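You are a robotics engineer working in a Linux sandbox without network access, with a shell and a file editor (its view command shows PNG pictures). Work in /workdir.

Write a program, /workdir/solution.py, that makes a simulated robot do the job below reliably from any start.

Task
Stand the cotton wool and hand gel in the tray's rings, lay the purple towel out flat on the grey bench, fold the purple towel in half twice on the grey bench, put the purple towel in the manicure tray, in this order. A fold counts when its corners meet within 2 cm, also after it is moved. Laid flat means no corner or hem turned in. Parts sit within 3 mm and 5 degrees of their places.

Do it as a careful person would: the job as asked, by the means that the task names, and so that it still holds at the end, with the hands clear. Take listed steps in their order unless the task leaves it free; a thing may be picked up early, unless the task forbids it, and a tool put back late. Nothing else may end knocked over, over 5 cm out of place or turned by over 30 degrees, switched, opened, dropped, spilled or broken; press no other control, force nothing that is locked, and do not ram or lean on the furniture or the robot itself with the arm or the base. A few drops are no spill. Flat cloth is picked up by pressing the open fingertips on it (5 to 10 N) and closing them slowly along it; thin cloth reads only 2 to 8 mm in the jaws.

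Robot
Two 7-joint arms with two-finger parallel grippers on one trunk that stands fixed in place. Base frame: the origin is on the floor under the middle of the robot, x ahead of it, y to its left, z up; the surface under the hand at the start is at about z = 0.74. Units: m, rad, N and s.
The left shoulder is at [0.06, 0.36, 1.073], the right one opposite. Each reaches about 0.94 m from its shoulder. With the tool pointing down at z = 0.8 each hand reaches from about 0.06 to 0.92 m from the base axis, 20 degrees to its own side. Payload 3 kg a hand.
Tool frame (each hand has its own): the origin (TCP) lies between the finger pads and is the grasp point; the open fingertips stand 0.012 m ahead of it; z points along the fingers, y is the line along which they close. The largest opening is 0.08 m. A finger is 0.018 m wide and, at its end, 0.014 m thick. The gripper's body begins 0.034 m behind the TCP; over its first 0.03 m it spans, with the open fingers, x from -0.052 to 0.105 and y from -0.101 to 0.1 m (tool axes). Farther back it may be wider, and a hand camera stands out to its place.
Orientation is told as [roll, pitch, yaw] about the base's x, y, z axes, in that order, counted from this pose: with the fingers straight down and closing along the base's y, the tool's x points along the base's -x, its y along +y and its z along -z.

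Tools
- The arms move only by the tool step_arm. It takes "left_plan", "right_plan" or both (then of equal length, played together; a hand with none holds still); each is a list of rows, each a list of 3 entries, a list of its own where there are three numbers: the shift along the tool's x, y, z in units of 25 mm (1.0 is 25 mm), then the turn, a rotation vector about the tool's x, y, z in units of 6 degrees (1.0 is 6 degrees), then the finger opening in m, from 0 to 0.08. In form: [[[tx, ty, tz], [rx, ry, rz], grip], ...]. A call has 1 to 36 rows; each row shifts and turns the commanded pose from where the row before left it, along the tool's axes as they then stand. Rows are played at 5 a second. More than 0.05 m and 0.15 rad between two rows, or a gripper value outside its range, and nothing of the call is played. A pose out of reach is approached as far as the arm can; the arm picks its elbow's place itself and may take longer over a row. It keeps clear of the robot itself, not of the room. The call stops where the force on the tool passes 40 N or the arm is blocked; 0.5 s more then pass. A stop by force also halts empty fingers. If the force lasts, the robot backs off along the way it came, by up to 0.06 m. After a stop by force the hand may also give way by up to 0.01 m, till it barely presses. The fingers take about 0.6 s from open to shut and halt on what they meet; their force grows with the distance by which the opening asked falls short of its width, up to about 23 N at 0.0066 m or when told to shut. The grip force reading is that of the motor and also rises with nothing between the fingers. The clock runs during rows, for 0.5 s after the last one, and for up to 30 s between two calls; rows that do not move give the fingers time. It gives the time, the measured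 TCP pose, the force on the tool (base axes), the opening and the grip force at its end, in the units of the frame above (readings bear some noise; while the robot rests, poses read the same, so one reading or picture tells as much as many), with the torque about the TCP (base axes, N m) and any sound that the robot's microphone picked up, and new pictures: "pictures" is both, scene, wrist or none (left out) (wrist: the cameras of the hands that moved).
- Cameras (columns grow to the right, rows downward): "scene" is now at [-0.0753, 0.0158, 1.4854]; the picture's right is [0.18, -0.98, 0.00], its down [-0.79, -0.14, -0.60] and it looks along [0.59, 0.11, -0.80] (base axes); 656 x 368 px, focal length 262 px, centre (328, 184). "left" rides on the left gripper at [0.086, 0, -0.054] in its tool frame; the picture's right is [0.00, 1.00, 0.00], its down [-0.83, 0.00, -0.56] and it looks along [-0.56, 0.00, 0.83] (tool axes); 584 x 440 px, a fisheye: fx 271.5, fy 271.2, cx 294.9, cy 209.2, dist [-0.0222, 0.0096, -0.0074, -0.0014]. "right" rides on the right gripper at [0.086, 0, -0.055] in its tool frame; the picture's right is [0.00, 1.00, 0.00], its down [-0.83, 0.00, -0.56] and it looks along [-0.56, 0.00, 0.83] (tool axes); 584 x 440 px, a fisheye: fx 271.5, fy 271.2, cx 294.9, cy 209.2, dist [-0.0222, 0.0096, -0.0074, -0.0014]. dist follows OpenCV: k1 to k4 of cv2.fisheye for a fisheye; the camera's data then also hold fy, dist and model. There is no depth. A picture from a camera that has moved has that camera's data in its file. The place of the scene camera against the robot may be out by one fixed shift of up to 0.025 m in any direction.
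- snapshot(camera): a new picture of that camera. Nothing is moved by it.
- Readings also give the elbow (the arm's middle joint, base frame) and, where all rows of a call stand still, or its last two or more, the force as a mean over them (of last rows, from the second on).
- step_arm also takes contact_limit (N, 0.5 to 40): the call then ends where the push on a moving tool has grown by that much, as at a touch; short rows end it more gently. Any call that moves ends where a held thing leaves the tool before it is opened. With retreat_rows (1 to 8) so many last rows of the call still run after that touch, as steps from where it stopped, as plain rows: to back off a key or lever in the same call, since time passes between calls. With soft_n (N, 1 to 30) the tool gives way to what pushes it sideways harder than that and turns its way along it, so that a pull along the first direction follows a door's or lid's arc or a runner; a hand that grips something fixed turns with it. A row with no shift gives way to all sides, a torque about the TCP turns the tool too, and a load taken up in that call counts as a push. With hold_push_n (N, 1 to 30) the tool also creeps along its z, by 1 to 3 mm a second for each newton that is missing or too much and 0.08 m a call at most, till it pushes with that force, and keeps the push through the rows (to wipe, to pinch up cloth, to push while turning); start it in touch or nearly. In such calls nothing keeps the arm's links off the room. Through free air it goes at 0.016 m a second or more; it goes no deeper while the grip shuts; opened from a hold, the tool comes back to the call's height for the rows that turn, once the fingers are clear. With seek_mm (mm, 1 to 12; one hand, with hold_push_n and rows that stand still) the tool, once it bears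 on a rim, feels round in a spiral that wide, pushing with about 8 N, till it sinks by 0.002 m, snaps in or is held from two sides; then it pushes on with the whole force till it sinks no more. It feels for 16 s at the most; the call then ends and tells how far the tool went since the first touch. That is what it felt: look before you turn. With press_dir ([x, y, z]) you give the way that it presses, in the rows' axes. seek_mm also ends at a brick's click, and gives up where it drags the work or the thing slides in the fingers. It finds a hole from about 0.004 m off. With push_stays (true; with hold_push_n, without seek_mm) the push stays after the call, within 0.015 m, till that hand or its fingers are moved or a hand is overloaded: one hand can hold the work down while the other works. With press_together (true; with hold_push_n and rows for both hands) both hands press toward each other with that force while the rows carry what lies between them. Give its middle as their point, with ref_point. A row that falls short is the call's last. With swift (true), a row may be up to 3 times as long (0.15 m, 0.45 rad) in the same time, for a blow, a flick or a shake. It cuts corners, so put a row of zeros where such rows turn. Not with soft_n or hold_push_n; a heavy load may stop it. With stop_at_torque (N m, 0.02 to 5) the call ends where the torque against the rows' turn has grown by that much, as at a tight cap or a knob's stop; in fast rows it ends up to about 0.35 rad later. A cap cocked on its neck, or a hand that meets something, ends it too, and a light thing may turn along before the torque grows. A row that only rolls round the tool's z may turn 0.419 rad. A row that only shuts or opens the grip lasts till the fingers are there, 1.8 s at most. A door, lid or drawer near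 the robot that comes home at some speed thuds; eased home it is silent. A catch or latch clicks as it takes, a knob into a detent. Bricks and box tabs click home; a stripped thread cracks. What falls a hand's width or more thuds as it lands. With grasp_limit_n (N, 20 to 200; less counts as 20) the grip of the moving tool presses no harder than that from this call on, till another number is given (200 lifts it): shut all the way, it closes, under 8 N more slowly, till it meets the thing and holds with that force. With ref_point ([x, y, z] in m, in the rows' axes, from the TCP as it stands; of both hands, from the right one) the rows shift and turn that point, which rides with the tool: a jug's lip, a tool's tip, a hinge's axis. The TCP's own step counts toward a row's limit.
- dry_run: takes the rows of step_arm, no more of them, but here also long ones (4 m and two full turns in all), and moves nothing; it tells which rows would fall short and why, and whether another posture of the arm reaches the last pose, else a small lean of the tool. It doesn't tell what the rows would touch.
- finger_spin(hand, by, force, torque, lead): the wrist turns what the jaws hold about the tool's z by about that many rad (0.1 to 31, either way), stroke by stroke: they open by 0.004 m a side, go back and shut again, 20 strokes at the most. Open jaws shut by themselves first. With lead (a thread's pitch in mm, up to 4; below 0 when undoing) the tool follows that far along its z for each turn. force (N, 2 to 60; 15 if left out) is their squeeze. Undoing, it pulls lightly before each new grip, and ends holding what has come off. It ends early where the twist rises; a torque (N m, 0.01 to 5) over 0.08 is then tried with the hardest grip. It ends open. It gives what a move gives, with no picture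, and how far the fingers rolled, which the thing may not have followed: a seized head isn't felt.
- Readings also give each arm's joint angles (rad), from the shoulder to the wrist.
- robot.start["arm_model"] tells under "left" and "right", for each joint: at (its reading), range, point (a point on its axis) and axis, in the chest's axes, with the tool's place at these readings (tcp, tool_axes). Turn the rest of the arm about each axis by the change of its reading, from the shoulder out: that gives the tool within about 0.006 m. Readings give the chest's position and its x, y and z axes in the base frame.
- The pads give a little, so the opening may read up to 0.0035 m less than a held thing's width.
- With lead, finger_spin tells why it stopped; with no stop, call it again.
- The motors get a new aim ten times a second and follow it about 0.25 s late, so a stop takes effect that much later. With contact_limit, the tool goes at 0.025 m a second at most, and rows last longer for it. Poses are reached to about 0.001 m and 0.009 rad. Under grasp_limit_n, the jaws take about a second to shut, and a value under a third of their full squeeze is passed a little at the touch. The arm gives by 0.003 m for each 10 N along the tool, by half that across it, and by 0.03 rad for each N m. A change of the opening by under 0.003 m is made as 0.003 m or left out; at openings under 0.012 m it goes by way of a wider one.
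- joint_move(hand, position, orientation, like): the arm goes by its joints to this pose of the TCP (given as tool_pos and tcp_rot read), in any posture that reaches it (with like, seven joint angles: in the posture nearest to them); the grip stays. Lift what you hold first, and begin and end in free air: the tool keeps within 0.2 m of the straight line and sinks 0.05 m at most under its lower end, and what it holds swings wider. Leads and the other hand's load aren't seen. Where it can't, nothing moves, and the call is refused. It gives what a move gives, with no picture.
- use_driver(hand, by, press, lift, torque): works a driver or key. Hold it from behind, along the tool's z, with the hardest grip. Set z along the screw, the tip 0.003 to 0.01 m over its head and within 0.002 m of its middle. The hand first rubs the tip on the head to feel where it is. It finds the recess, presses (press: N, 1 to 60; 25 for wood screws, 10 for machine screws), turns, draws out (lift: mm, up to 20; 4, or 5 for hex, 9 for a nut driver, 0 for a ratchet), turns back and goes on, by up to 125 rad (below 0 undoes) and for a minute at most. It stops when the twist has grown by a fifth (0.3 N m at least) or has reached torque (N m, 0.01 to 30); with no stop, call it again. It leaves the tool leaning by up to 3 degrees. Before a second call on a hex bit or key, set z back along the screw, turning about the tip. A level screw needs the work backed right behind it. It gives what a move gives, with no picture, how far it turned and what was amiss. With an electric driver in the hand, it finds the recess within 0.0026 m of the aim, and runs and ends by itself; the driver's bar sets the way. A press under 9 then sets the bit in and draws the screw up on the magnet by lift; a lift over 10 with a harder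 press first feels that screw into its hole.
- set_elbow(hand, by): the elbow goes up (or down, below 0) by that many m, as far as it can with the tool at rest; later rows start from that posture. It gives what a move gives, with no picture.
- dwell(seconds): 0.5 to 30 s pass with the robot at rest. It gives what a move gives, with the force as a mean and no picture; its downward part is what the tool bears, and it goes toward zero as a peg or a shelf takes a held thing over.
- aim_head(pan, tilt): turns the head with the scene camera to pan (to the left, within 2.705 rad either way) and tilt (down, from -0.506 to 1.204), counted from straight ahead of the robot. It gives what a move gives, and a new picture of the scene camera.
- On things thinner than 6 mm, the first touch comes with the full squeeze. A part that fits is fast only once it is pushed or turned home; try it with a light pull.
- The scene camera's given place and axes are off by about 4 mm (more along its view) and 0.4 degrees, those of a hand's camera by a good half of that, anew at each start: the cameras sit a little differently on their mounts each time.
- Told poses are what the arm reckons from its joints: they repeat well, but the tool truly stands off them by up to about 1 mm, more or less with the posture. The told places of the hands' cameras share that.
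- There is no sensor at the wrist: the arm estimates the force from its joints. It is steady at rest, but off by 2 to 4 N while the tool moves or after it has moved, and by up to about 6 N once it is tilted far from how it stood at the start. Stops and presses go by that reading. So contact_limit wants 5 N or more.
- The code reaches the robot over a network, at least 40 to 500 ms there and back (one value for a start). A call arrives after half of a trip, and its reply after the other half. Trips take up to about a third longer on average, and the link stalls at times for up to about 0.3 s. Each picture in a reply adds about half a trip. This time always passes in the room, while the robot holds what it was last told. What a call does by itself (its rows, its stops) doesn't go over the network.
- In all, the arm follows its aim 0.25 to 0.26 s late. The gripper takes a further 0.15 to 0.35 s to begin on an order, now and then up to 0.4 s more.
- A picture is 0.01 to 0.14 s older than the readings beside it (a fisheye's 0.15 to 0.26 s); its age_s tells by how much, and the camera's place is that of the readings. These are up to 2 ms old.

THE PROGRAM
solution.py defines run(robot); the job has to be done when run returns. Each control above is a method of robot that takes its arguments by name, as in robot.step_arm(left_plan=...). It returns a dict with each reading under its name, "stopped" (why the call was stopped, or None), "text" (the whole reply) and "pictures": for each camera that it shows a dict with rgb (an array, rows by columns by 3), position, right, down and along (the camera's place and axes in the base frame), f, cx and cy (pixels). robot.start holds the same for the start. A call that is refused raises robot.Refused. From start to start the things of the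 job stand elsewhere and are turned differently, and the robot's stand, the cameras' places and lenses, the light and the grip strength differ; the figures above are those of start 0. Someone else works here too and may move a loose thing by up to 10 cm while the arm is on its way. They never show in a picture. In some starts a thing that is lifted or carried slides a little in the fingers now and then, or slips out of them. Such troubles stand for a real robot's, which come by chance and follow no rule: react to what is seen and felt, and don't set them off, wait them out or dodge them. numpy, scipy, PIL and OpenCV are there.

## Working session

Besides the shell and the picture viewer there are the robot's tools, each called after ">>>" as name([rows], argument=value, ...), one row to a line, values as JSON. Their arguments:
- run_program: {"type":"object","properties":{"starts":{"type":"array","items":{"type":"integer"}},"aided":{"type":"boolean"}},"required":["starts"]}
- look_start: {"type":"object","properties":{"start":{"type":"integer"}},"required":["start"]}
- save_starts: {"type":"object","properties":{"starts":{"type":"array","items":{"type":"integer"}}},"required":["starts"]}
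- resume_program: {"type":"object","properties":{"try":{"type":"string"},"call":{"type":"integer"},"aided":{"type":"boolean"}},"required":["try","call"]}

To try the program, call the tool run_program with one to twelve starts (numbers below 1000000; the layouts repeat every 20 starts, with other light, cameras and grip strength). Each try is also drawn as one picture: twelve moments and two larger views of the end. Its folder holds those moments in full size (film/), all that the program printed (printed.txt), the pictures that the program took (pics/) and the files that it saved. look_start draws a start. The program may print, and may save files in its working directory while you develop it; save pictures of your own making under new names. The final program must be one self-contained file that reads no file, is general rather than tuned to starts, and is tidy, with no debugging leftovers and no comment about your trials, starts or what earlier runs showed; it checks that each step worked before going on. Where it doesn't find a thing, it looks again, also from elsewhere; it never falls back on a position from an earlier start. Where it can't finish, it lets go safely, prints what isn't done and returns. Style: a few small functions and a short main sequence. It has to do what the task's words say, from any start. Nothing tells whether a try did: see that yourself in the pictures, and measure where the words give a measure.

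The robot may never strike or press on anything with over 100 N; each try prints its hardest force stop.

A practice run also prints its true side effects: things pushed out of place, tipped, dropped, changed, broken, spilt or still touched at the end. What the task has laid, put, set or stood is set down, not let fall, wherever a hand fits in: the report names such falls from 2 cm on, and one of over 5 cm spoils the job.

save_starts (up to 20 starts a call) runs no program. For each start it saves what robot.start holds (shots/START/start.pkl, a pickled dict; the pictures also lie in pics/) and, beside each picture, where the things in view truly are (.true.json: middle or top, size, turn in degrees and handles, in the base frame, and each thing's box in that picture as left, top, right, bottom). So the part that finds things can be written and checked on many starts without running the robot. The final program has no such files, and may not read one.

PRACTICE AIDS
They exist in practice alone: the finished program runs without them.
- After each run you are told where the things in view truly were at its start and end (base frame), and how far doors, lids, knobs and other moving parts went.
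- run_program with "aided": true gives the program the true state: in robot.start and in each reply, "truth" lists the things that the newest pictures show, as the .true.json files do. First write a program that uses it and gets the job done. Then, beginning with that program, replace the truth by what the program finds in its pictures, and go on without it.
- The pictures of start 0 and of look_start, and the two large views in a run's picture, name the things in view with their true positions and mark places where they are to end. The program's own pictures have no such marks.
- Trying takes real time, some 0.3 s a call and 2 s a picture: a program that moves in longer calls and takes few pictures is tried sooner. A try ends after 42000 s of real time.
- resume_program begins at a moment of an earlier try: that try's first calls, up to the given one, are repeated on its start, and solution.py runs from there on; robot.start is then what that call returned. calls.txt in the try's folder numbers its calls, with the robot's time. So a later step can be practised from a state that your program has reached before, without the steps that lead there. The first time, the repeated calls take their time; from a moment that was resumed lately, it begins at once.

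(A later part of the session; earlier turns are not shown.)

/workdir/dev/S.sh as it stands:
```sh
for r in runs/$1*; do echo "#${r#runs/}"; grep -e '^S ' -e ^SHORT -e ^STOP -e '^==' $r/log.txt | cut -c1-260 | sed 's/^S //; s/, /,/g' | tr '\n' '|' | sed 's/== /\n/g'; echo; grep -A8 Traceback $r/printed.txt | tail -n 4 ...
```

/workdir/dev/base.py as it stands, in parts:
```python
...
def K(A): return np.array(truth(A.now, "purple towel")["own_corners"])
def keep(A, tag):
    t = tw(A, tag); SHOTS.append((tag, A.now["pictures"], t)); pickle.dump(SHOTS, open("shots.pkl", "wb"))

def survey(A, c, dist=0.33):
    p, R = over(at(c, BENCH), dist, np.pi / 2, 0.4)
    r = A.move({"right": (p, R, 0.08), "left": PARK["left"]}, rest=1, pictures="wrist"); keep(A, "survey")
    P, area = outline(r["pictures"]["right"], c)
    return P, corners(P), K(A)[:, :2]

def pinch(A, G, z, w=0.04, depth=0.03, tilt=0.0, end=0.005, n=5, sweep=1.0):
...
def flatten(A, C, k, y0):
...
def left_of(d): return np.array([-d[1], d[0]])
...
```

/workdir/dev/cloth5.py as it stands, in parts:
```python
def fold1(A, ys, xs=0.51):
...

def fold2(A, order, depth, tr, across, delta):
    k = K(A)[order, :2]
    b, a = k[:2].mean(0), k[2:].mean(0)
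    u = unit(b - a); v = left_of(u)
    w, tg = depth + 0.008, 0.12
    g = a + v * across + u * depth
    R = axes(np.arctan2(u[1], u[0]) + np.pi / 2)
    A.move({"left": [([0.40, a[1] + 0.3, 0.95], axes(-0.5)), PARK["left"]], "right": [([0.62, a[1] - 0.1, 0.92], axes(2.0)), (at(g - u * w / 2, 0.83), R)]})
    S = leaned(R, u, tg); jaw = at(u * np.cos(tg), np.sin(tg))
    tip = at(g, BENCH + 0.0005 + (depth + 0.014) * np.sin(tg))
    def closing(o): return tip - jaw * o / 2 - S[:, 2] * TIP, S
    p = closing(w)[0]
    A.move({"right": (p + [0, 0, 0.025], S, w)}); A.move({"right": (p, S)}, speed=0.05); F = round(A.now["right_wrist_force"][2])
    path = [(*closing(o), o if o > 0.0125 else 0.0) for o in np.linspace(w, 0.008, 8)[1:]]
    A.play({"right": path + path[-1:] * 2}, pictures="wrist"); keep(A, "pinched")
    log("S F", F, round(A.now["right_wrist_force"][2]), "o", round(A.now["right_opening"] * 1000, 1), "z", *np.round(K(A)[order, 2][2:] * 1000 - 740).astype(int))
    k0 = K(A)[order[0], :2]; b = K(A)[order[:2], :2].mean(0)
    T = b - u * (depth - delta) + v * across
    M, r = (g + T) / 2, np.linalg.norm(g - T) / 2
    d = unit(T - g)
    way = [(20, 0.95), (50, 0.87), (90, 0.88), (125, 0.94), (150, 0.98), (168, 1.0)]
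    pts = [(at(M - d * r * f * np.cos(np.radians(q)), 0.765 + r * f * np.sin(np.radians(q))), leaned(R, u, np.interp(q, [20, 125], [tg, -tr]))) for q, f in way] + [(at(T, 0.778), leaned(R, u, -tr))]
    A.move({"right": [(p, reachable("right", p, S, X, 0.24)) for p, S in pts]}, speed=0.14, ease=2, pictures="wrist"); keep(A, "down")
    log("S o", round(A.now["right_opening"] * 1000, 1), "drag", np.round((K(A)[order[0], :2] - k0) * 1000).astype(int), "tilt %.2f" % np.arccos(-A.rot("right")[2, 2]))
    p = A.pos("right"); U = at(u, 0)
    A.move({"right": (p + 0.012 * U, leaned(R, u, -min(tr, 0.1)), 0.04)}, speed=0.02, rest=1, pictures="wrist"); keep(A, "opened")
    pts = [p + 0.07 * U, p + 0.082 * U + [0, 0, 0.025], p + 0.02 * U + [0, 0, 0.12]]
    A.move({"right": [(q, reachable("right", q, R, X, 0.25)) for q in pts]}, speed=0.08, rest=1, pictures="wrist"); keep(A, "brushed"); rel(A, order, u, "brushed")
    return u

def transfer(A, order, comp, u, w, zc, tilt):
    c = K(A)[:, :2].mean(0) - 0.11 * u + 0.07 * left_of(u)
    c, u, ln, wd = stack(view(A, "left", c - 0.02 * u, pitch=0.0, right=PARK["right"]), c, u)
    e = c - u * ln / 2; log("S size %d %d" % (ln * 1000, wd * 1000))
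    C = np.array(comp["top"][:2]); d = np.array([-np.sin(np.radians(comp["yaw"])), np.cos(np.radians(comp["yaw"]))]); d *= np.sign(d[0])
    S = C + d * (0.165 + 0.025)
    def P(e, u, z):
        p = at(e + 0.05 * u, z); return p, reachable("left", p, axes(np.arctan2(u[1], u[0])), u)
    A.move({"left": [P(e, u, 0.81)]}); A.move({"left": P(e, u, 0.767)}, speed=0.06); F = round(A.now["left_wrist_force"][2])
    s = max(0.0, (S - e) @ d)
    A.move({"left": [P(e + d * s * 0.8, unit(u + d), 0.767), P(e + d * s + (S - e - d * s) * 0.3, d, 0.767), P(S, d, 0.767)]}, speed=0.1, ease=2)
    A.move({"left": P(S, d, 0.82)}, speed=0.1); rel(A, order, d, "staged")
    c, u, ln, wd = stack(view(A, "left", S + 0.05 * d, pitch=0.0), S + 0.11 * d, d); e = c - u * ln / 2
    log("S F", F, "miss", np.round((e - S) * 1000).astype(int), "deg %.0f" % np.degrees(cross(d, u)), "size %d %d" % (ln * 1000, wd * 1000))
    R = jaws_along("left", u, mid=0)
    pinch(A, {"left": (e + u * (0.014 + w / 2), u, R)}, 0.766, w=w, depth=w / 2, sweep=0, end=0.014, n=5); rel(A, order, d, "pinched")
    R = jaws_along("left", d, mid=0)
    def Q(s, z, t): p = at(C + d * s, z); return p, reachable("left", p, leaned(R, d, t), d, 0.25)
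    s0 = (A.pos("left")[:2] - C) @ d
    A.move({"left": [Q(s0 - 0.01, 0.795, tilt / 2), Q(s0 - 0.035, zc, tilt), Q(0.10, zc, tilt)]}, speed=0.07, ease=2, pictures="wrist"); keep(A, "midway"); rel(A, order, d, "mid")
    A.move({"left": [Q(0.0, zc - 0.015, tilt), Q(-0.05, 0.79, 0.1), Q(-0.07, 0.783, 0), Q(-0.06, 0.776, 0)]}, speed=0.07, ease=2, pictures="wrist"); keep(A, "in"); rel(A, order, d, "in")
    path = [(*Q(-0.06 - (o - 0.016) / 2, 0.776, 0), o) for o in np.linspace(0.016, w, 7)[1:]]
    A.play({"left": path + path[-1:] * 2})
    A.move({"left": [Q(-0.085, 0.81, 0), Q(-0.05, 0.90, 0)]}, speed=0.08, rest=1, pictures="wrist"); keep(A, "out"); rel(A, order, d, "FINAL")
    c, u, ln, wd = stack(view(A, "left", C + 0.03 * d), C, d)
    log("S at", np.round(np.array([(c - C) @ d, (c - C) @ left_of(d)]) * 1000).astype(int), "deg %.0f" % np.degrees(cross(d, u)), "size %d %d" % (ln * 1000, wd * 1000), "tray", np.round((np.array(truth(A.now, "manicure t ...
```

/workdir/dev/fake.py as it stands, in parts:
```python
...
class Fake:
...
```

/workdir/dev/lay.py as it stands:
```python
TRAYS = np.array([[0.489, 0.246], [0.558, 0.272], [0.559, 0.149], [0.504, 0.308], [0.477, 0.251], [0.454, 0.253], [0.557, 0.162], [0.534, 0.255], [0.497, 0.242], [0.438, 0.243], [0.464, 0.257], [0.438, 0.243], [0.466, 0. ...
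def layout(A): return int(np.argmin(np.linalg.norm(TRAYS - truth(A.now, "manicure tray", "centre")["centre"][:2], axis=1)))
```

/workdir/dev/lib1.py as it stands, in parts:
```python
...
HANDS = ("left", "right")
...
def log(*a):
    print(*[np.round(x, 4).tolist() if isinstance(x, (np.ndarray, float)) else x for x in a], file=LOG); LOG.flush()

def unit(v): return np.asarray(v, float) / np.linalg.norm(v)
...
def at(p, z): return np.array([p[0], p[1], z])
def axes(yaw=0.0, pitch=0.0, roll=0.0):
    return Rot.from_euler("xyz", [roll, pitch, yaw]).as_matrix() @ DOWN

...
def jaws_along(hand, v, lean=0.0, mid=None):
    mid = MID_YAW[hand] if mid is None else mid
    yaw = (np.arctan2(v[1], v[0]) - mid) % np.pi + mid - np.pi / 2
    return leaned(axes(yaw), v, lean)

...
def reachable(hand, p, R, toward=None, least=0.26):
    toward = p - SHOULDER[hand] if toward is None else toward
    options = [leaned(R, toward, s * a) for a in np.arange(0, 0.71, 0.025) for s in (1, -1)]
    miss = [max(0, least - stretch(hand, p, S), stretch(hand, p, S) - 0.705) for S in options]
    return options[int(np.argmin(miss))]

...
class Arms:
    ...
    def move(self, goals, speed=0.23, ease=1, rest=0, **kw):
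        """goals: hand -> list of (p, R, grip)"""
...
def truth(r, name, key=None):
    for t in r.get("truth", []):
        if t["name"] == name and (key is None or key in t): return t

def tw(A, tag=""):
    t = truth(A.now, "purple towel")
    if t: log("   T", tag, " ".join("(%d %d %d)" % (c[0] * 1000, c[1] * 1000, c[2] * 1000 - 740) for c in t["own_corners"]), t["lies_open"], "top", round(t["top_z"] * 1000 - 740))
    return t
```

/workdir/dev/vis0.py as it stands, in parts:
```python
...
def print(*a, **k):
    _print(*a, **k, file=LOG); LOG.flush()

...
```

```bash
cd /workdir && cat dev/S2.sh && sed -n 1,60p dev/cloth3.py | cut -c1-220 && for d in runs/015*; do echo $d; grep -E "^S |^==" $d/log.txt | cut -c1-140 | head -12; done
```

```text
sh dev/S.sh $1 | sed 's/pinch F[^|]*|flat 1.0[^|]*|//; s/(1 is at the shoulder)//; s/hand out of reach,approached as far as the arm can//; s/the commanded pose is now the measured one//; s/(the readings are from after the *//' | grep -v '^$' | cut -c1-${2:-600}
import os
X, Y = np.array([1.0, 0.0]), np.array([0.0, 1.0])
PARK = {"left": (np.array([0.47, 0.27, 0.95]), axes(-1.0)), "right": (np.array([0.48, -0.48, 1.0]), axes(1.2))}
SHOTS = []
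RNG = np.random.default_rng(int.from_bytes(os.urandom(4), "little"))
def pick(name, *v):
    x = v[RNG.integers(len(v))]; log("S", name, x); return x

def K(A): return np.array(truth(A.now, "purple towel")["own_corners"])
def keep(A, tag):
    t = tw(A, tag); SHOTS.append((tag, A.now["pictures"], t)); pickle.dump(SHOTS, open("shots.pkl", "wb"))

def survey(A, c, dist=0.33):
    p, R = over(at(c, BENCH), dist, np.pi / 2, 0.4)
    r = A.move({"right": (p, R, 0.08), "left": PARK["left"]}, rest=1, pictures="wrist"); keep(A, "survey")
    P, area = outline(r["pictures"]["right"], c)
    return P, corners(P), K(A)[:, :2]

def pinch(A, G, z, w=0.04, depth=0.03, tilt=0.0, end=0.005, n=5, sweep=1.0):
    def pose(h, o, k=0):
        e, v, R = G[h]
        off = depth - (sweep * o + (1 - sweep) * w) / 2
        return at(e + v * off + np.array([-v[1], v[0]]) * 0.0005 * (k % 2) * (1 - sweep), z + (o / 2 + 0.014) * np.sin(tilt)), leaned(R, v, tilt)
    goals = {}
    for h in G:
        p, R = pose(h, w); top = p + [0, 0, 0.06]
        goals[h] = [(top, reachable(h, top, R, least=0.245), w), (p + [0, 0, 0.02], R)]
    A.move(goals)
    A.move({h: pose(h, w) for h in G}, speed=0.05); t = A.now["t"]; F = [round(A.now[h + "_wrist_force"][2]) for h in G]
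    paths = {h: [(*pose(h, o, k + 1), o if o > 0.0125 and o > end + 1e-6 else 0.0) for k, o in enumerate(np.linspace(w, end, n + 1)[1:])] for h in G}
    A.play({h: paths[h] + paths[h][-1:] * 2 for h in G}, pictures="wrist"); keep(A, "pinched")
    log("S pinch F", F, "o", [round(A.now[h + "_opening"] * 1000, 1) for h in G], "dt %.1f" % (A.now["t"] - t))

def flatten(A, C, k, y0):
    cl, cr = (min(C, key=lambda q: np.linalg.norm(q["p"] - k[i])) for i in (2, 3))
    G = {}
    for h, q, u, v in (("left", cl, cl["fore"], cl["back"]), ("right", cr, cr["back"], cr["fore"])):
        nrm = np.array([-u[1], u[0]]); nrm *= np.sign(nrm @ v)
        G[h] = (q["p"] + 0.016 * u, nrm, jaws_along(h, nrm))
    pinch(A, G, 0.7545)
    side = {"left": 0.121, "right": -0.121}
    def both(W, **kw):
        A.move({h: [(np.array([x, y0 + side[h], z]), reachable(h, np.array([x, y0 + side[h], z]), jaws_along(h, X), X)) for x, z in W] for h in HANDS}, **kw)
    both([(0.44, 0.88), (0.38, 1.05), (0.27, 1.195)], speed=0.17, ease=5, rest=5); A.show("hang"); tw(A)
    both([(0.285, 1.175), (0.345, 1.135), (0.43, 1.08), (0.52, 1.0), (0.61, 0.88), (0.675, 0.79), (0.70, 0.77), (0.725, 0.765)], speed=0.15, ease=3); tw(A, "laid")
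    A.move({h: (None, None, 0.035) for h in HANDS}); tw(A, "opened")
    both([(0.76, 0.766), (0.775, 0.79), (0.72, 0.88)], speed=0.1, rest=1, pictures="wrist"); keep(A, "brushed")
    log("S flat", truth(A.now, "purple towel")["lies_open"])

def rel(A, d, tag):
    k = (K(A) - K(A)[0]) * 1000
    far = max(np.linalg.norm(a[:2] - b[:2]) for a in k for b in k)
    log("S", tag, "a", np.round(k[1:, :2] @ d).astype(int).tolist(), "c", np.round(k[1:, :2] @ [-d[1], d[0]]).astype(int).tolist(), "z", np.round(K(A)[:, 2] * 1000 - 740).astype(int).tolist(), "top", round(truth(A.now, "

def lay(A, E, d, z0, zend, via=0.0, drag=0.07, w=0.05):
    """E: hand -> (end xy, R); z0: TCP height at which the cloth touches"""
    D = drag + 1.15 * (z0 - 0.03 - zend)
    A.move({h: [(at(A.pos(h), z0 + 0.015 + via),), (at(e - d * (D + 0.01), z0 + 0.015 + via), R)] for h, (e, R) in E.items()}, speed=0.15, ease=3, rest=4, pictures="both"); A.show("hang", E); keep(A, "hang"); rel(A, d, "
    W = [(D - 0.03, z0 - 0.012), (D - drag, z0 - 0.03), (0, zend)]
    A.move({h: [(at(e - d * s, z),) for s, z in W] for h, (e, R) in E.items()}, speed=0.12, ease=2, pictures="both"); A.show("down", E); keep(A, "down")
runs/015_start101
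S pinch F [7, 4] o [3.6, 4.5] dt 2.5
S flat 1.0
== fold1
S bias1 0.008
S pinch F [4, 8] o [5.3, 5.3] dt 8.4
S hang a [-4, 15, 22] c [275, 277, 0] z [27, 34, 3, 3] top 232
S laid a [9, 48, 5] c [275, 272, -1] z [18, 10, 3, 3] top 25
== fold2
S w2 0.055
S bias2 0.009
S pinch F [6, 1] o [9.5, 7.2] dt 8.8
runs/015_start104
S pinch F [6, 5] o [2.6, 4.6] dt 2.4
S flat 1.0
== fold1
S bias1 0.004
S pinch F [7, 5] o [3.8, 4.8] dt 7.1
S hang a [-10, -2, 14] c [275, 276, 3] z [15, 17, 14, 16] top 232
S laid a [4, 11, 10] c [278, 279, 2] z [11, 9, 3, 6] top 29
== fold2
S w2 0.055
S bias2 0.009
S pinch F [5, 2] o [9.1, 9.4] dt 4.1
S hang a [49, 58, 8] c [-10, -18, -10] z [29, 12, 3, 24] top 149 MAX 61
runs/015_start106
S pinch F [6, 4] o [2.7, 4.0] dt 1.9
S flat 1.0
== fold1
S bias1 0.008
S pinch F [7, 6] o [5.3, 4.3] dt 8.0
S hang a [-11, 28, 16] c [275, 266, -11] z [27, 31, 3, 16] top 230
S laid a [8, 13, 25] c [278, 268, -9] z [9, 18, 3, 3] top 19
== fold2
S w2 0.055
S bias2 0.004
runs/015_start109
S pinch F [4, 3] o [6.5, 4.6] dt 2.1
S flat 1.0
== fold1
S bias1 0.008
S pinch F [5, 4] o [6.2, 4.2] dt 4.3
S hang a [-19, -1, 26] c [270, 286, 10] z [30, 31, 12, 3] top 230
S laid a [-3, -15, -25] c [276, 288, 9] z [10, 10, 3, 5] top 32
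== fold2
S w2 0.055
S bias2 0.004
S pinch F [3, 1] o [6.2, 8.8] dt 9.4
S hang a [75, 138, 24] c [8, -40, -21] z [16, 19, 3, 6] top 149 MAX 144
runs/015_start112
S pinch F [3, 4] o [4.2, 4.6] dt 2.0
S flat 0.99
== fold1
S bias1 0.004
S pinch F [2, 4] o [4.0, 4.2] dt 4.1
S hang a [-12, 17, 21] c [274, 277, -2] z [16, 17, 14, 19] top 233
S laid a [10, 44, 32] c [276, 277, 0] z [5, 3, 3, 3] top 20
== fold2
S w2 0.07
S bias2 0.004
S pinch F [5, 3] o [13.8, 9.7] dt 4.4
S hang a [40, 11, 17] c [-2, -20, -11] z [29, 17, 7, 24] top 152 MAX 40
```

```bash
cd /workdir && sh dev/S2.sh 019; python3 - <<'E'
import pickle
S=pickle.load(open('runs/019_start101/shots.pkl','rb'))
print([s[0] for s in S]); print(S[-1][2])
E
```

```text
#019_start101
fold1|pinch F [6,5] o [3.9,4.5] dt 4.0|fold1 far [1,-14] near [7,16] y -67|
fold2|(0.036,0,0.055,0.825,0.0)|F 10 5 o 7.3 z 37 3|o 7.0 drag [1,-4] tilt 0.00|brushed a 5 12 2 c -14 -2 -9 z 3 9 12 28 MAX 14|
transfer|size 249 141|staged a 5 12 2 c -14 -1 -9 z 3 9 12 27 MAX 14|F 2 miss [-3,-1] deg -1 size 254 139|pinch F [2] o [13.0] dt 4.4|pinched a 5 10 -6 c -14 -1 -9 z 3 9 14 29 MAX 17|mid a -16 -14 -28 c -9 5 -2 z 5 10 14 25 MAX 28|in a -30 -29 -43 c -6 8 4 z 8 14 17 31 MAX 43|FINAL a -31 -30 -43 c -6 8 4 z 8 14 17 31 MAX 43|at [17,1] deg 0 size 221 144 tray [0,0]|
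#019_start103
fold1|pinch F [4,3] o [4.1,4.2] dt 5.6|fold1 far [-1,14] near [-2,16] y -55|
fold2|(0.036,0.5,0.055,0.825,0.4)|F 2 4 o 9.0 z 43 4|o 8.8 drag [-6,-3] tilt 0.51|brushed a -1 -4 -17 c 14 8 -1 z 7 11 19 23 MAX 21|
transfer|size 254 144|staged a -2 -4 -16 c 14 7 -1 z 7 12 19 23 MAX 21|F 4 miss [0,4] deg -3 size 259 151|pinch F [4] o [13.7] dt 4.3|pinched a -4 -8 -23 c 14 7 -3 z 7 13 19 24 MAX 26|mid a -12 -21 -38 c 17 10 4 z 7 14 18 22 MAX 38|in a -25 -34 -51 c 15 8 1 z 10 18 22 28 MAX 51|FINAL a -26 -34 -52 c 14 7 1 z 10 18 22 28 MAX 52|at [12,-3] deg 2 size 222 149 tray [0,0]|
#019_start104
fold1|pinch F [7,6] o [4.1,4.3] dt 4.9|fold1 far [0,13] near [-1,19] y -53|
fold2|(0.044,0,0.07,0.825,0.0)|F 1 10 o 8.4 z 25 6|o 7.9 drag [-6,-1] tilt 0.00|brushed a 1 6 -13 c 14 17 5 z 3 3 15 26 MAX 22|
transfer|size 250 146|staged a 0 5 -14 c 14 16 4 z 3 3 16 26 MAX 22|F 3 miss [-2,0] deg -1 size 252 147|pinch F [6] o [15.6] dt 4.2|pinched a 0 4 -18 c 14 16 4 z 3 3 16 25 MAX 24|mid a -2 3 -15 c 15 17 6 z 3 3 15 22 MAX 20|in a -8 -5 -24 c 14 17 7 z 7 7 19 30 MAX 24|FINAL a -9 -6 -25 c 15 17 7 z 7 7 19 30 MAX 25|at [-14,-3] deg -2 size 221 155 tray [0,0]|
#019_start108
fold1|pinch F [7,2] o [4.1,4.1] dt 6.3|fold1 far [1,7] near [2,13] y -60|
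fold2|(0.044,0.5,0.07,0.825,0.4)|F 2 11 o 8.5 z 33 8|o 7.5 drag [-3,0] tilt 0.50|brushed a 2 -6 -22 c 8 5 -1 z 4 16 19 27 MAX 25|
transfer|size 233 145|staged a 2 -7 -21 c 8 4 -3 z 4 16 19 27 MAX 25|F 5 miss [-2,1] deg -4 size 233 145|pinch F [5] o [14.6] dt 5.0|pinched a 2 -7 -23 c 7 3 -4 z 4 16 19 27 MAX 26|mid a 1 -9 -23 c 8 4 -3 z 5 16 18 22 MAX 25|in a -1 -11 -27 c 7 1 -3 z 10 20 22 31 MAX 27|FINAL a -1 -11 -27 c 7 1 -3 z 10 20 22 31 MAX 27|at [-13,1] deg -1 size 229 148 tray [0,0]|
#019_start110
fold1|pinch F [4,3] o [4.3,4.8] dt 6.8|fold1 far [-3,10] near [-2,13] y -61|
fold2|(0.036,0.5,0.055,0.84,0.0)|F 2 2 o 10.3 z 42 3|o 9.4 drag [-5,-3] tilt 0.50|brushed a -1 3 -13 c 10 5 1 z 7 11 20 29 MAX 16|
transfer|size 248 140|staged a -2 3 -12 c 9 5 -1 z 7 11 20 30 MAX 16|F 6 miss [0,3] deg -2 size 255 141|pinch F [5] o [16.8] dt 5.6|pinched a -2 2 -14 c 9 6 1 z 6 11 19 29 MAX 16|mid a -1 3 -9 c 9 6 2 z 5 9 17 23 MAX 12|in a 1 2 -13 c 9 7 7 z 10 15 23 32 MAX 15|FINAL a 0 2 -13 c 9 7 6 z 10 15 23 32 MAX 15|at [-5,4] deg 2 size 228 143 tray [0,0]|
#019_start115
fold1|pinch F [6,4] o [4.2,4.5] dt 6.8|fold1 far [-15,10] near [-11,-28] y -60|
fold2|(0.044,0.5,0.055,0.84,0.4)|F 2 4 o 8.7 z 15 9|o 7.8 drag [-6,-4] tilt 0.50|brushed a -15 -6 -32 c 9 -17 17 z 3 11 25 16 MAX 42|
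transfer|size 247 156|staged a -14 -3 -32 c 10 -17 17 z 3 10 23 15 MAX 44|F 4 miss [1,4] deg -4 size 247 160|pinch F [2] o [12.3] dt 4.1|pinched a -15 -5 -39 c 9 -17 16 z 3 10 24 15 MAX 46|mid a -11 7 -58 c -13 -10 -14 z 3 8 15 8 MAX 65|in a -46 -98 -173 c 10 99 115 z 19 7 7 8 MAX 207|FINAL a -45 -97 -170 c 12 105 119 z 17 7 7 7 MAX 207|at [25,-7] deg -16 size 245 169 tray [0,0]|
#019_start116
fold1|pinch F [5,6] o [7.8,4.3] dt 8.6|fold1 far [-2,12] near [-1,12] y -56|
fold2|(0.036,0,0.055,0.812,0.4)|F 10 5 o 9.7 z 39 19|o 9.2 drag [-3,0] tilt 0.01|brushed a 0 6 -8 c 11 4 0 z 3 10 22 23 MAX 14|
transfer|size 259 144|staged a -1 5 -9 c 11 4 -1 z 3 11 22 23 MAX 14|F 6 miss [-2,2] deg -2 size 262 148|pinch F [6] o [15.9] dt 4.3|pinched a -2 4 -12 c 12 5 0 z 3 11 22 22 MAX 16|mid a -1 1 -15 c 11 4 1 z 3 12 22 22 MAX 17|in a -2 -2 -17 c 11 5 4 z 7 16 25 26 MAX 17|FINAL a -2 -2 -17 c 11 5 4 z 7 16 25 26 MAX 17|at [-8,1] deg 1 size 222 147 tray [0,0]|
#019_start118
fold1|pinch F [3,4] o [4.3,4.7] dt 5.7|fold1 far [5,-5] near [4,20] y -58|
fold2|(0.044,0,0.07,0.84,0.4)|F 2 7 o 9.5 z 32 3|o 8.8 drag [0,0] tilt 0.00|brushed a 5 5 -9 c -5 5 -10 z 3 14 19 31 MAX 20|
transfer|size 250 143|staged a 6 6 -8 c -5 6 -10 z 3 14 19 30 MAX 20|F 3 miss [1,0] deg -3 size 252 144|STOP stopped in row 4 (left hand): the held thing left the tool; |pinch F [5] o [13.9] dt 4.3|pinched a 6 5 -11 c -5 6 -10 z 3 14 19 31 MAX 22|mid a 4 0 -11 c -4 4 -10 z 3 14 18 25 MAX 18|in a -15 -19 -35 c 1 11 0 z 7 19 22 34 MAX 35|FINAL a -16 -20 -36 c 1 10 -1 z 7 19 22 34 MAX 36|at [-1,3] deg 2 size 213 152 tray [0,0]|
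['survey', 'pinched', 'brushed', 'pinched', 'released', 'pinched', 'down', 'opened', 'brushed', 'survey', 'survey', 'pinched', 'midway', 'in', 'out', 'survey']
{'name': 'purple towel', 'centre': [0.569, 0.228, 0.757], 'corners': [[0.473, 0.295, 0.761], [0.47, 0.163, 0.761], [0.698, 0.169, 0.748], [0.671, 0.304, 0.756]], 'top_z': 0.781, 'own_corners': [[0.668, 0.161, 0.757], [0.655, 0.165, 0.771], [0.698, 0.169, 0.748], [0.667, 0.175, 0.754]], 'lies_open': 0.25}
```

```bash
cd /workdir && python3 - <<'E'
s=open('dev/cloth5.py').read()
i=s.index('def fold2'); rest=s[i:]
new='''def fold1(A, depth, delta, shear, inset=0.018):
    k = K(A)[:, :2]; i = np.argsort(k[:, 0])
    near, far = sorted(i[:2], key=lambda j: -k[j, 1]), sorted(i[2:], key=lambda j: -k[j, 1])
    order = [far[0], far[1], near[1], near[0]]
    u = unit(k[far].mean(0) - k[near].mean(0)); v = left_of(u)
    ends = {"left": (near, 1, 0), "right": (far, -1, np.pi)}
    G = {h: (k[e[1]] + s * inset * u, v, jaws_along(h, v, mid=m)) for h, (e, s, m) in ends.items()}
    A.move({"left": [([0.38, G["left"][0][1] + 0.3, 0.90], axes(-0.5)), (at(G["left"][0] + 0.05 * v, 0.86), G["left"][2])],
            "right": [([G["right"][0][0], G["right"][0][1], 0.90], axes(2.4)), (at(G["right"][0] + 0.02 * v, 0.86), G["right"][2])]})
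    pinch(A, G, 0.7545, w=depth + 0.01, depth=depth)
    k0 = K(A)[:, :2]
    way = [(20, 0.95), (50, 0.87), (90, 0.88), (125, 0.94), (150, 0.98), (168, 1.0)]
    goals, T = {}, {}
    for h, (e, s, m) in ends.items():
        g = G[h][0] + v * depth; R = G[h][2]
        T[h] = k[e[0]] + (s * inset + shear) * u - v * (depth - delta)
        M, r, d = (g + T[h]) / 2, np.linalg.norm(g - T[h]) / 2, unit(T[h] - g)
        pts = [at(M - d * r * f * np.cos(np.radians(q)), 0.76 + r * f * np.sin(np.radians(q))) for q, f in way] + [at(T[h], 0.771)]
        goals[h] = [(p, reachable(h, p, R, u, 0.24)) for p in pts]
    A.move(goals, speed=0.12, ease=2, pictures="wrist"); keep(A, "down")
    log("S o", [round(A.now[h + "_opening"] * 1000, 1) for h in HANDS], "drag", np.round((K(A)[[near[0], far[0]], :2] - k0[[near[0], far[0]]]) * 1000).astype(int).tolist())
    A.move({h: (at(T[h] + 0.01 * v, 0.771), None, 0.032) for h in HANDS}, speed=0.02, rest=1, pictures="wrist"); keep(A, "opened")
    A.move({h: [(p, reachable(h, p, G[h][2], u, 0.24)) for p in (at(T[h] + 0.048 * v, 0.771), at(T[h] + 0.058 * v, 0.795), at(T[h], 0.88))] for h in HANDS}, speed=0.08, rest=1, pictures="wrist"); keep(A, "brushed")
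    k = K(A)[order] * 1000
    log("S fold1 far", np.round(k[1] - k[0]).astype(int), "near", np.round(k[2] - k[3]).astype(int), "top", round(truth(A.now, "purple towel")["top_z"] * 1000 - 740))
    return order


'''
rest=rest.replace('g = a + v * across + u * depth','g = a - v * across + u * depth').replace('T = b - u * (depth - delta) + v * across','T = b - u * (depth - delta) - v * across')
rest=rest.replace('- 0.11 * u + 0.07 * left_of(u)','- 0.11 * u - 0.07 * left_of(u)')
rest=rest.replace('def transfer(A, order, comp, u, w, zc, tilt):','def transfer(A, order, comp, u, w, zp, zc=0.825, tilt=0.0):').replace('u, R)}, 0.766, w=w','u, R)}, zp, w=w').replace('u * (0.014 + w / 2)','u * (0.018 + w / 2)')
open('dev/cloth6.py','w').write(new+rest)
open('dev/e14.py','w').write('''
PAR = {1: (0.03, -0.004, 0, 0.06, 0.763), 3: (0.03, -0.004, 0.008, 0.06, 0.761), 4: (0.024, -0.004, 0, 0.075, 0.763), 8: (0.024, -0.004, 0.008, 0.075, 0.761),
       10: (0.03, -0.01, 0, 0.06, 0.763), 13: (0.03, -0.004, 0, 0.06, 0.761), 14: (0.03, -0.004, 0.008, 0.075, 0.763), 16: (0.03, -0.01, 0.008, 0.075, 0.761)}
def run(robot):
    A = Arms(robot); t0 = time.time(); lay = layout(A)
    c = np.array(tw(A)["centre"]); off = truth(A.now, "grey bench")["top"][1] + 0.31; y0 = off - 0.115
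    comp = truth(A.now, "manicure tray", "top")
    try:
        P, C, k = survey(A, c + [-0.03, -0.04, 0], 0.28)
        flatten(A, C, k, y0)
        if truth(A.now, "purple towel")["lies_open"] < 0.95: return
        log("== fold1"); par = PAR[lay]; log("S", par)
        order = fold1(A, *par[:3]); log("== fold2")
        if np.linalg.norm(K(A)[order[2]] - K(A)[order[3]]) > 0.05: return
        u = fold2(A, order, 0.036, 0, 0.045, -0.007); log("== transfer")
        transfer(A, order, comp, u, *par[3:])
    except Short: pass
    log("wall", time.time() - t0)
''')
E
cat dev/lib1.py dev/vis1.py dev/lay.py dev/base.py dev/cloth6.py dev/e14.py > solution.py; cat dev/fake.py; cat /tmp/f.py
```

```text
# crude offline stand-in: catches crashes and rows that are too long / out of the reach band
import sys,pickle,json,glob,os,numpy as np
from scipy.spatial.transform import Rotation as Rot
os.chdir('/tmp'); ns={}; exec(open('/workdir/solution.py').read(),ns)
class Fake:
    class Refused(Exception): pass
    def __init__(s,n):
        s.start=pickle.load(open(f'/workdir/shots/{n}/start.pkl','rb')); s.now=dict(s.start)
        s.now['truth']=s.start['truth']=json.load(open(glob.glob(f'/workdir/shots/{n}/pics/*scene.true.json')[0]))['things']; s.n=0
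    def step_arm(s,left_plan=None,right_plan=None,**kw):
        s.now=dict(s.now); s.n+=1
        for h,plan in (('left',left_plan),('right',right_plan)):
            if plan is None: continue
            assert 1<=len(plan)<=36
            p=np.array(s.now[h+'_tool_pos']); R=ns['axes'](*s.now[h+'_tcp_rot'][::-1]); lo,hi=9,0
            for t,r,g in plan:
                assert np.linalg.norm(t)*0.025<=0.05 and np.linalg.norm(r)*np.radians(6)<=0.15 and 0<=g<=0.08,(s.n,t,r,g)
                p=p+R@np.array(t)*0.025; R=R@Rot.from_rotvec(np.array(r)*np.radians(6)).as_matrix()
                d=ns['stretch'](h,p,R); lo,hi=min(lo,d),max(hi,d)
            if lo<0.235 or hi>0.71: print('call',s.n,h,'d %.3f..%.3f'%(lo,hi),p.round(3))
            s.now[h+'_tool_pos']=p.tolist(); s.now[h+'_tcp_rot']=Rot.from_matrix(R@ns['DOWN']).as_euler('xyz').tolist(); s.now[h+'_opening']=g
        s.now['stopped']=None; s.now['text']=''; s.now['t']+=1
        return s.now
exec(open('/workdir/dev/fake.py').read())
for n in (1,3,4,8,10,15,16,18):
    R=Fake(n); A=ns['Arms'](R); print('layout',n)
    t=ns['truth'](A.now,'purple towel'); off=ns['truth'](A.now,'grey bench')['top'][1]+.31; ys=-.06+.6*off
    ns['keep']=lambda *a:None
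    t['own_corners']=[[.755,off-.25,.743],[.755,off+.02,.743],[.32,off+.02,.743],[.32,off-.25,.743]]
    A.move({'left':([.7,off,.88],ns['axes'](-np.pi/2)),'right':([.7,off-.24,.88],ns['axes'](np.pi/2))})
    order=ns['fold1'](A,ys)
    t['own_corners']=[[.727,ys-.07,.743]]*2+[[.293,ys-.07,.743]]*2
    par=ns['PAR'][n]; u=ns['fold2'](A,order,par[0],par[1],.045,-.012)
    t['own_corners']=[[.727,ys-.07,.743]]*4
    ns['stack']=lambda cam,c,u:(np.array(c[:2]),u,.225,.14)
    ns['transfer'](A,order,ns['truth'](A.now,'manicure tray','top'),u,*par[2:])
```

```bash
cd /workdir && cat > /tmp/f.py <<'E'
exec(open('/workdir/dev/fake.py').read())
for n in ns['PAR']:
    R=Fake(n); A=ns['Arms'](R); print('layout',n)
    t=ns['truth'](A.now,'purple towel'); off=ns['truth'](A.now,'grey bench')['top'][1]+.31; ys=-.046+off
    ns['keep']=lambda *a:None
    t['own_corners']=[[.755,off-.2525,.743],[.755,off+.0225,.743],[.32,off+.0225,.743],[.32,off-.2525,.743]]
    A.move({'left':([.7,off,.88],ns['axes'](-np.pi/2)),'right':([.7,off-.24,.88],ns['axes'](np.pi/2))})
    par=ns['PAR'][n]
    order=ns['fold1'](A,*par[:3])
    t['own_corners']=[[.755,ys+.07,.743]]*2+[[.32,ys+.07,.743]]*2
    u=ns['fold2'](A,order,.036,0,.045,-.012)
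    t['own_corners']=[[.755,ys+.07,.743]]*4
    ns['stack']=lambda cam,c,u:(np.array(c[:2]),u,.225,.14)
    ns['transfer'](A,order,ns['truth'](A.now,'manicure tray','top'),u,*par[3:])
E
python3 /tmp/f.py; grep -h "S flat" runs/019*/log.txt
```

```text
layout 1
layout 3
layout 4
layout 8
layout 10
layout 13
layout 14
layout 16
S flat 1.0 [323.0, 325.0, 757.0, 757.0] [5.0, 4.0, 3.0, 13.0]
S flat 1.0 [321.0, 327.0, 761.0, 755.0] [5.0, 4.0, 3.0, 13.0]
S flat 1.0 [330.0, 306.0, 742.0, 760.0] [4.0, 6.0, 3.0, 5.0]
S flat 1.0 [319.0, 325.0, 758.0, 754.0] [5.0, 3.0, 3.0, 13.0]
S flat 1.0 [324.0, 325.0, 755.0, 758.0] [5.0, 4.0, 3.0, 13.0]
S flat 1.0 [303.0, 341.0, 744.0, 741.0] [3.0, 3.0, 3.0, 7.0]
S flat 1.0 [322.0, 328.0, 762.0, 757.0] [3.0, 3.0, 3.0, 14.0]
S flat 1.0 [302.0, 307.0, 741.0, 737.0] [3.0, 7.0, 3.0, 10.0]
```

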